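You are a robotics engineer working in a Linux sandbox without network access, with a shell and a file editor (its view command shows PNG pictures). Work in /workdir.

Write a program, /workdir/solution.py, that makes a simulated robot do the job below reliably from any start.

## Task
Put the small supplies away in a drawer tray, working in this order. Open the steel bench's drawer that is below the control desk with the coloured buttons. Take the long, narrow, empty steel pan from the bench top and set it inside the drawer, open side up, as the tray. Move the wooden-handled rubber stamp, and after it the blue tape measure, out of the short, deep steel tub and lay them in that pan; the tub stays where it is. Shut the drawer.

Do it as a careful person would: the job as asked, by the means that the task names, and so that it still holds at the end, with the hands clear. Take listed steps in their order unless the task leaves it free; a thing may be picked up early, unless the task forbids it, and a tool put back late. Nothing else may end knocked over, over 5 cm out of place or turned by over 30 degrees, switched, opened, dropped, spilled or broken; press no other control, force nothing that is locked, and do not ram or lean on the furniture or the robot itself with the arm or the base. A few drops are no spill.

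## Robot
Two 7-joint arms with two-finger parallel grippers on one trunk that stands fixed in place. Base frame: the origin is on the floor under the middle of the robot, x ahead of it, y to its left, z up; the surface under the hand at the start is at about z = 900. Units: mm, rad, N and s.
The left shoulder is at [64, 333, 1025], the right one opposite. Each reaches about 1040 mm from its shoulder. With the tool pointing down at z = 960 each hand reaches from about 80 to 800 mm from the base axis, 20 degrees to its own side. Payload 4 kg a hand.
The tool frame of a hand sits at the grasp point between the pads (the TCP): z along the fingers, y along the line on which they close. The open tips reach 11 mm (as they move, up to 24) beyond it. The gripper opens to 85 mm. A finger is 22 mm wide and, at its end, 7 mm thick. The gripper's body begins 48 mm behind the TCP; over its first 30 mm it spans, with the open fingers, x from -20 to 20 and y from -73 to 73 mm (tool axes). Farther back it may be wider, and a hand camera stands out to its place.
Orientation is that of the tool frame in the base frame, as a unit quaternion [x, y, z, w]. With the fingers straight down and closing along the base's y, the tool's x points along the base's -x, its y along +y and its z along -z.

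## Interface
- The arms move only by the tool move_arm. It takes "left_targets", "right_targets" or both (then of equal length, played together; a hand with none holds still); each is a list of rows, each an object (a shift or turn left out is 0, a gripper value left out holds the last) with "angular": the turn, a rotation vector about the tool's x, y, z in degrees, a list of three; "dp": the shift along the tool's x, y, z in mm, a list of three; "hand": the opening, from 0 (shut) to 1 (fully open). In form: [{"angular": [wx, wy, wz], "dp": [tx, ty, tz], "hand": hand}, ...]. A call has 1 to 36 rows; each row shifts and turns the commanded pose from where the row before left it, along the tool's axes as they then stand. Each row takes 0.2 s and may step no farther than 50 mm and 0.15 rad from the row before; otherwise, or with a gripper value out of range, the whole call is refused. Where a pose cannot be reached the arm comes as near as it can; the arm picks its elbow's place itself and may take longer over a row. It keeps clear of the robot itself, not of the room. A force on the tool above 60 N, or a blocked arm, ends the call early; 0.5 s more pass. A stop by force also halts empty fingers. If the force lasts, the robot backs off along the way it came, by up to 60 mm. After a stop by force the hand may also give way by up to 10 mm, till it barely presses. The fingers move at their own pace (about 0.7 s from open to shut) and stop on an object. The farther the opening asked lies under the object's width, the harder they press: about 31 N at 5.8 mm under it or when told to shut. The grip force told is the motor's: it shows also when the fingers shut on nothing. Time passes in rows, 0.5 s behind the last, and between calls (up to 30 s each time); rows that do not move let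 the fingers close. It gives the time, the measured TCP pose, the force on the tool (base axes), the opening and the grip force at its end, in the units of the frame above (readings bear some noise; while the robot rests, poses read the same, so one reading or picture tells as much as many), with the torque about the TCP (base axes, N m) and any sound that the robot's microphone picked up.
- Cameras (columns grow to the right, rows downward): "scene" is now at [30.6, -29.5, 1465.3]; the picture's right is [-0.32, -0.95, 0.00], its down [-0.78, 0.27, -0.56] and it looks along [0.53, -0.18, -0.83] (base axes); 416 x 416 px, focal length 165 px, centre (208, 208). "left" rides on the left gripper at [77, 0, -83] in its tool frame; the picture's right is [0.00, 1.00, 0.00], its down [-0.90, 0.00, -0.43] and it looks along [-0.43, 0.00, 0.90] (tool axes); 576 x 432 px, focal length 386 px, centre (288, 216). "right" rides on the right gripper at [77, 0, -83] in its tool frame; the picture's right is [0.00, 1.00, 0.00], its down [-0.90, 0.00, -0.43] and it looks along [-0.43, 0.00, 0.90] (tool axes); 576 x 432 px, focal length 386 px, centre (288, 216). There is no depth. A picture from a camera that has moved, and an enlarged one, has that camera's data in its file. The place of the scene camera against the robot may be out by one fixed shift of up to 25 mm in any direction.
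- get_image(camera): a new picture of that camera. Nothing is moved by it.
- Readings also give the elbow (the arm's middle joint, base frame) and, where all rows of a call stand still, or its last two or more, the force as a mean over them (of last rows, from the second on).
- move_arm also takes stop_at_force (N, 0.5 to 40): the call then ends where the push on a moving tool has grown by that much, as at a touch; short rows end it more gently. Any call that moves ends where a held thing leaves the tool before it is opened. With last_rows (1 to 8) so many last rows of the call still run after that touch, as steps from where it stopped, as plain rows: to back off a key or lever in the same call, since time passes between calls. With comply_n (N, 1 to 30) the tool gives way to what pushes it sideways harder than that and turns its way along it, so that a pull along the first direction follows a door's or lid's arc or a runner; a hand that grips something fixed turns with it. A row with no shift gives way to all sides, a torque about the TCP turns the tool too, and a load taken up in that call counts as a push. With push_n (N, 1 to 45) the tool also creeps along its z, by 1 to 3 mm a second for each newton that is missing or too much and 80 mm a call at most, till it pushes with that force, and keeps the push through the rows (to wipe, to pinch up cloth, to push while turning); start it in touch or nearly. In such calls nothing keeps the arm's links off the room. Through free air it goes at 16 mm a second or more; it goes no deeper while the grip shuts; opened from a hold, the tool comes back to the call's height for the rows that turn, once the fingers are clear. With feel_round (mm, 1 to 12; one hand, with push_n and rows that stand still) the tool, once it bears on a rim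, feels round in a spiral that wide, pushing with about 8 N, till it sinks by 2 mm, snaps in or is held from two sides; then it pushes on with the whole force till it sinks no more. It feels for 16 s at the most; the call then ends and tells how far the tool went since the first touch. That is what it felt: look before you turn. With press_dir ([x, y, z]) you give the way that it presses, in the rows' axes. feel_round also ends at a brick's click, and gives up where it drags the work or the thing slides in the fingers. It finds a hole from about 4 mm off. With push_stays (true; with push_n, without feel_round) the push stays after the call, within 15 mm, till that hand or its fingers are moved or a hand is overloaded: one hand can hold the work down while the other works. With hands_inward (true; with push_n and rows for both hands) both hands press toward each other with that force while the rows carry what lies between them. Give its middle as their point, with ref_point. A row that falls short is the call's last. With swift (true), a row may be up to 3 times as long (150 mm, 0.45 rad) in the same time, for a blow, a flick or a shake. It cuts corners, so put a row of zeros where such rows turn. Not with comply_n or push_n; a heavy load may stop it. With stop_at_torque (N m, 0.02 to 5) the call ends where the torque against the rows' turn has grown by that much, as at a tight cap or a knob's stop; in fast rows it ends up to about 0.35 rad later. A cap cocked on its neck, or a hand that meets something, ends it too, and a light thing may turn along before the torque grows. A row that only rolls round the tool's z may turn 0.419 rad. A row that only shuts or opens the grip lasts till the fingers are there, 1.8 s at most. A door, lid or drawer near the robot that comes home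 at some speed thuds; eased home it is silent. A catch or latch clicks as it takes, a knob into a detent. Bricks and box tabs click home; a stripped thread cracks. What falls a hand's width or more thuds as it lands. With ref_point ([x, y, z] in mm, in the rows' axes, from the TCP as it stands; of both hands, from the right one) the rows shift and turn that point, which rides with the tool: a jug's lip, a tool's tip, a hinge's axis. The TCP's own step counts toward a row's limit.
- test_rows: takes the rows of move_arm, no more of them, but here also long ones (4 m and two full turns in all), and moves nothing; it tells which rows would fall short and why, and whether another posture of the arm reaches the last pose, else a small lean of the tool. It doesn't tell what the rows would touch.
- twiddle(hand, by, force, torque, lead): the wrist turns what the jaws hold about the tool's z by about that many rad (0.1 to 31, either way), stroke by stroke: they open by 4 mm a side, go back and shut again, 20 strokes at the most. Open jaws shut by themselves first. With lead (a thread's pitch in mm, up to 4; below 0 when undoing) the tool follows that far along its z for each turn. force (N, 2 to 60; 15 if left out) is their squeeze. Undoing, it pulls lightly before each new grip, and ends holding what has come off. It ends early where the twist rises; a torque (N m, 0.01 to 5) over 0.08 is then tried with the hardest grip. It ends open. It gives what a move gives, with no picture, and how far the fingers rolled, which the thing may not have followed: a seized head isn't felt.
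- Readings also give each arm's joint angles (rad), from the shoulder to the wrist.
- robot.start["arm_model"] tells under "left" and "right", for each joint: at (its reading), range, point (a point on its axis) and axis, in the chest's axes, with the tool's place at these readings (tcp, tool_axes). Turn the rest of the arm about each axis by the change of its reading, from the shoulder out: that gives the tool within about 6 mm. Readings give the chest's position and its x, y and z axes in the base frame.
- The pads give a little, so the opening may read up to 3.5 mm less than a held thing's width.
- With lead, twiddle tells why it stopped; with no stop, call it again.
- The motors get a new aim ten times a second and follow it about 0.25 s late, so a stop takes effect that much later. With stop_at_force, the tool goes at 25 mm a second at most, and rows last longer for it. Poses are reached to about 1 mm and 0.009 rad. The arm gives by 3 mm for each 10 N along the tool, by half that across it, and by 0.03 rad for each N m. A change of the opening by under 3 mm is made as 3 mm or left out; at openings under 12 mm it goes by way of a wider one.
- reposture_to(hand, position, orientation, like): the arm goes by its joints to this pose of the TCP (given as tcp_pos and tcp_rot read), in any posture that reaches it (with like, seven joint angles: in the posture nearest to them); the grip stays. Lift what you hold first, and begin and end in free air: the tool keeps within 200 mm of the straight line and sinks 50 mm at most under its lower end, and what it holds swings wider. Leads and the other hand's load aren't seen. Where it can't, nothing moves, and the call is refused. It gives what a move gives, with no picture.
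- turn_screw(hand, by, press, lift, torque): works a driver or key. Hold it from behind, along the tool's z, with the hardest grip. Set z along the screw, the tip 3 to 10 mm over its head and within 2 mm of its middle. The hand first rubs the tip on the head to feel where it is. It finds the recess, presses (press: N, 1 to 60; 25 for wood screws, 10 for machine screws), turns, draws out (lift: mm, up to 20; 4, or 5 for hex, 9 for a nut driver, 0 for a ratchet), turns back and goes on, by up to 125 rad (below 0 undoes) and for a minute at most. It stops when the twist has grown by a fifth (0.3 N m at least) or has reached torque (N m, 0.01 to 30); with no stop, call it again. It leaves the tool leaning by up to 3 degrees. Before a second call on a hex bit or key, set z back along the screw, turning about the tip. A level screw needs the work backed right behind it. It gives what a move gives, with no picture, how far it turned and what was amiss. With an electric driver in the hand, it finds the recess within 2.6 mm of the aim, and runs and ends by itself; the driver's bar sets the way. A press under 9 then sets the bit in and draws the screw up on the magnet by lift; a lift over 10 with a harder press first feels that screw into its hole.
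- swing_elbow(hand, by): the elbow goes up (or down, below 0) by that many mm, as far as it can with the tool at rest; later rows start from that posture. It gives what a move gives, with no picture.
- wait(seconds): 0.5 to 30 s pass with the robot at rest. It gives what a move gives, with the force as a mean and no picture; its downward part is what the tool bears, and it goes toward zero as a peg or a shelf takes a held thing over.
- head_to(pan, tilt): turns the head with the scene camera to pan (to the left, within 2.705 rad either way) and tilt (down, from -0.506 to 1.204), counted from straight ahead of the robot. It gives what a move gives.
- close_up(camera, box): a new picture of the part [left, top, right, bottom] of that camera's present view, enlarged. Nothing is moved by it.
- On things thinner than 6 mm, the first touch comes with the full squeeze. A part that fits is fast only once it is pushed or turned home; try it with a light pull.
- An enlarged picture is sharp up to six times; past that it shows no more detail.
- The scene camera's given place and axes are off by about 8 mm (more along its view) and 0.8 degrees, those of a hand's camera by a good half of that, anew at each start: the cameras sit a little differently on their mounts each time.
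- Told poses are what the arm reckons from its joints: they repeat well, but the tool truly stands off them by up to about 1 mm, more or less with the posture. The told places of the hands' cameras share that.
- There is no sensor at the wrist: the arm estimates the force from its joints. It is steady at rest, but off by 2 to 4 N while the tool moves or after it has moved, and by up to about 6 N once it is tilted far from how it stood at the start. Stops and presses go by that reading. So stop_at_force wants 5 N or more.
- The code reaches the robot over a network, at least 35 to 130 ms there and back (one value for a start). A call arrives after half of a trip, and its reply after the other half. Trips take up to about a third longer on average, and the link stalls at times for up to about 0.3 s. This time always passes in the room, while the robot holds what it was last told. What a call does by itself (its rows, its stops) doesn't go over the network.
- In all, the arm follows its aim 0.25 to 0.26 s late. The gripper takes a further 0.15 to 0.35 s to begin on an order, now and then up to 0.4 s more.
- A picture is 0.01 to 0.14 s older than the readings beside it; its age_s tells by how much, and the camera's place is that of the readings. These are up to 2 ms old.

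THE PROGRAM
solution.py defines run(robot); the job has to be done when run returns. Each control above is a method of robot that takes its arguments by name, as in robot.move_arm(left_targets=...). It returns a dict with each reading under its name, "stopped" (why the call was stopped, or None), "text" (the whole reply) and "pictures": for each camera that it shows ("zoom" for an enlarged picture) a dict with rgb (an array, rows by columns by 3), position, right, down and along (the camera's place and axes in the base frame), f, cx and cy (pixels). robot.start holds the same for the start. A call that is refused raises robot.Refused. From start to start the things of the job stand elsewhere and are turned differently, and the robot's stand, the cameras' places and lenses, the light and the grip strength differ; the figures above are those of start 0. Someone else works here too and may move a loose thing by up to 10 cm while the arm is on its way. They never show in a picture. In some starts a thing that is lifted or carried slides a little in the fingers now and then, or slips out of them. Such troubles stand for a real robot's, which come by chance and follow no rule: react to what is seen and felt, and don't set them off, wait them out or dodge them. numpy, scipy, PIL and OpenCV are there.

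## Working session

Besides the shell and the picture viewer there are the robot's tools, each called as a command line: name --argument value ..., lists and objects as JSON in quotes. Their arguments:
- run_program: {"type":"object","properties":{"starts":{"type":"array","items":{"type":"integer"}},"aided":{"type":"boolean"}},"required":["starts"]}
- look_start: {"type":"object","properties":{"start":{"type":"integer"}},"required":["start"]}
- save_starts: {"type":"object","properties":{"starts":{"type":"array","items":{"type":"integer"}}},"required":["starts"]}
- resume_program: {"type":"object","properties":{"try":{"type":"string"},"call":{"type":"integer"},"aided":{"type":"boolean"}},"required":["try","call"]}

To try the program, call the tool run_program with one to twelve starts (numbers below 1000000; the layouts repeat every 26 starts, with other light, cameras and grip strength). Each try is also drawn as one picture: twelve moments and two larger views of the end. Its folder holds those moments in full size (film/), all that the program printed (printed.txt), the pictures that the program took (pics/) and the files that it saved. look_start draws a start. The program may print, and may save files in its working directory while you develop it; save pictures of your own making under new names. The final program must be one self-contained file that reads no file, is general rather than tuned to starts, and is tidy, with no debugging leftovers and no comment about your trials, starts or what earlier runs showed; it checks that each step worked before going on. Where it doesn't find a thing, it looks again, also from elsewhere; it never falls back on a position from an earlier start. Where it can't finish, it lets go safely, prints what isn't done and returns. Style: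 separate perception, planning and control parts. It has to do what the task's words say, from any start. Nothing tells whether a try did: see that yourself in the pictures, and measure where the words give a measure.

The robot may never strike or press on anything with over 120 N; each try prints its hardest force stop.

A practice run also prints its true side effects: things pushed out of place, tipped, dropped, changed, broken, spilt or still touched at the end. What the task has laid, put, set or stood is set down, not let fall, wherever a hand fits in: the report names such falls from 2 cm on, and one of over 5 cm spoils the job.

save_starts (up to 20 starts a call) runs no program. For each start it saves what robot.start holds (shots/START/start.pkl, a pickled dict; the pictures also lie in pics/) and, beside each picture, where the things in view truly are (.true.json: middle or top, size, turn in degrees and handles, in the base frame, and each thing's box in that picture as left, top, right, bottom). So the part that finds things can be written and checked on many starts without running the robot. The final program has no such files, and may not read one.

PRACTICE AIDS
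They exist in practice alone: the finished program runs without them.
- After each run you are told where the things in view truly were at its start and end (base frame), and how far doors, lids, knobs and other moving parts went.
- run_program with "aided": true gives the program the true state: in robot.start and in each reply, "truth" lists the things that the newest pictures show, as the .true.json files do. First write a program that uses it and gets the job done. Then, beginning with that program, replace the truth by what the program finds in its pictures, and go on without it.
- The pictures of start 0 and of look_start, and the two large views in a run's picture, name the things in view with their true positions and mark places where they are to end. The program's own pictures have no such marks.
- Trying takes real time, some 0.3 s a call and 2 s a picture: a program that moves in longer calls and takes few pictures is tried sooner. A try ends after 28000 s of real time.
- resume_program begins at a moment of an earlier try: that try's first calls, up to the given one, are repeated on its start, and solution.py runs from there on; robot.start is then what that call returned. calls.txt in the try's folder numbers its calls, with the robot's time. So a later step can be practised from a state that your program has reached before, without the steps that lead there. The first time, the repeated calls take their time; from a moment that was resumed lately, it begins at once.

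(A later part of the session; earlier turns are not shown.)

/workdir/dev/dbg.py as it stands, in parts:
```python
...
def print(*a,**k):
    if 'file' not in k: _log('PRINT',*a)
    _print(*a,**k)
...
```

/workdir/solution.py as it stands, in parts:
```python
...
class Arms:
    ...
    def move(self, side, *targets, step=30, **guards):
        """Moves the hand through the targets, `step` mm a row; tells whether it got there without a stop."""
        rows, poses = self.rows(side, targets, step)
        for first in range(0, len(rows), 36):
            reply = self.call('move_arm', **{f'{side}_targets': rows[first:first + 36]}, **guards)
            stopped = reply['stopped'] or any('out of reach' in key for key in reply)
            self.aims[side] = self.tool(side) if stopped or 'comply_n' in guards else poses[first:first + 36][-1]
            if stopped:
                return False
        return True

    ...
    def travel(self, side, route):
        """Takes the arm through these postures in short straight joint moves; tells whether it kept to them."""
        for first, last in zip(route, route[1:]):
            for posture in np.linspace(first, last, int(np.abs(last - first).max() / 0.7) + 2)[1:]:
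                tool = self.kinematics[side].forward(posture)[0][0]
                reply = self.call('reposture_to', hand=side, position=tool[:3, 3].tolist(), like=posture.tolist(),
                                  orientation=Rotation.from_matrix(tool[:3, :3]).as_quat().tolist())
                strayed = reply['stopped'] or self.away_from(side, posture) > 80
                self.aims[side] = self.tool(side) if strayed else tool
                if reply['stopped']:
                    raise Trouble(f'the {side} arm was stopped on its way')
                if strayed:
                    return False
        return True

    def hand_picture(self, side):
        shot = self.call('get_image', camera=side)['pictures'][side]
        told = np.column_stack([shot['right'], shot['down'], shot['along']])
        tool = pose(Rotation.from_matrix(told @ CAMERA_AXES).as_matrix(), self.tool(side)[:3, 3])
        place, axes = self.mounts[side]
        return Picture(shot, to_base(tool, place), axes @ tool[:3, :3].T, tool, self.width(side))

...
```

```bash
cd /workdir; cmp solution.py dev/good_028.py && echo same; sed -n 36,72p runs/028_start2624/calls.txt | paste -sd' ' | sed 's/reposture_to/rp/g; s/move_arm/mv/g; s/get_image/img/g' | cut -c1-900; ls runs/028_start2624/pics/*.png | xargs -n1 basename | paste -sd' ' | cut -c1-600; python3 - <<'E'
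import cv2,numpy as np,glob
fs=sorted(glob.glob('runs/028_start2624/pics/*_right.png'))
print([f[-13:-10] for f in fs[4:10]])
ims=[cv2.resize(cv2.imread(f),(432,324)) for f in fs[4:10]]
cv2.imwrite('view_b.png',np.vstack([np.hstack(ims[:3]),np.hstack(ims[3:])]))
E
```

```text
same
36 70.5 s rp 37 72.8 s rp 38 72.9 s img 39 75.7 s rp 40 77.5 s rp 41 77.6 s img 42 82.1 s mv 43 84.6 s rp 44 84.7 s test_rows 45 84.7 s img 46 87.2 s mv 47 87.3 s img 48 89.0 s mv 49 91.0 s rp 50 92.9 s rp 51 94.4 s mv 52 94.5 s img 53 98.0 s mv 54 99.9 s rp 55 101.8 s rp 56 101.9 s test_rows 57 102.0 s img 58 104.5 s mv 59 104.6 s img 60 106.3 s mv 61 108.3 s rp 62 110.3 s rp 63 111.5 s mv 64 111.5 s img 65 115.2 s mv 66 117.2 s rp 67 119.0 s rp 68 119.1 s test_rows 69 119.2 s img 70 121.7 s mv 71 121.8 s img 72 123.5 s mv
000_left.png 000_right.png 000_scene.png 001_scene.png 002_zoom.png 015_scene.png 016_zoom.png 020_right.png 022_right.png 045_right.png 049_right.png 052_right.png 057_right.png 060_right.png 066_right.png 072_right.png 075_right.png 081_right.png 087_right.png 089_right.png 095_right.png 101_right.png 103_right.png 109_right.png 115_right.png 117_right.png 123_right.png 129_right.png 131_right.png 137_right.png 143_right.png 145_right.png 150_right.png 156_right.png 158_right.png 164_right.png
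['049', '052', '057', '060', '066', '072']
```

View /workdir/view_b.png

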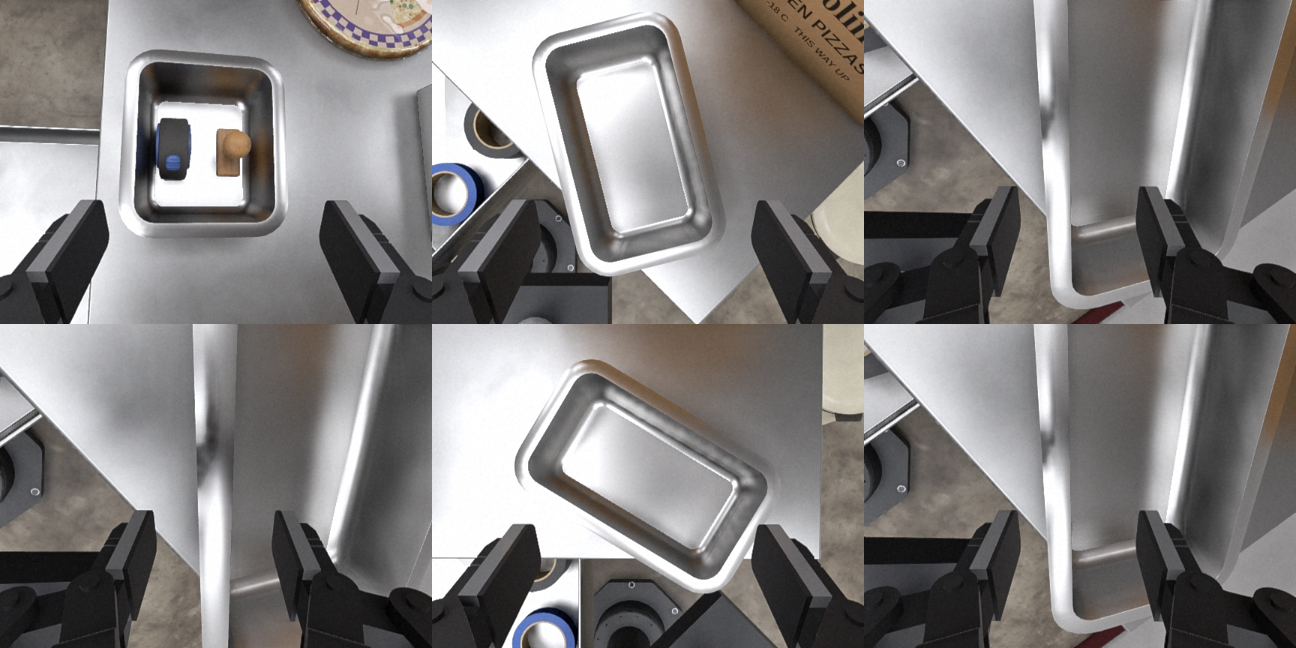

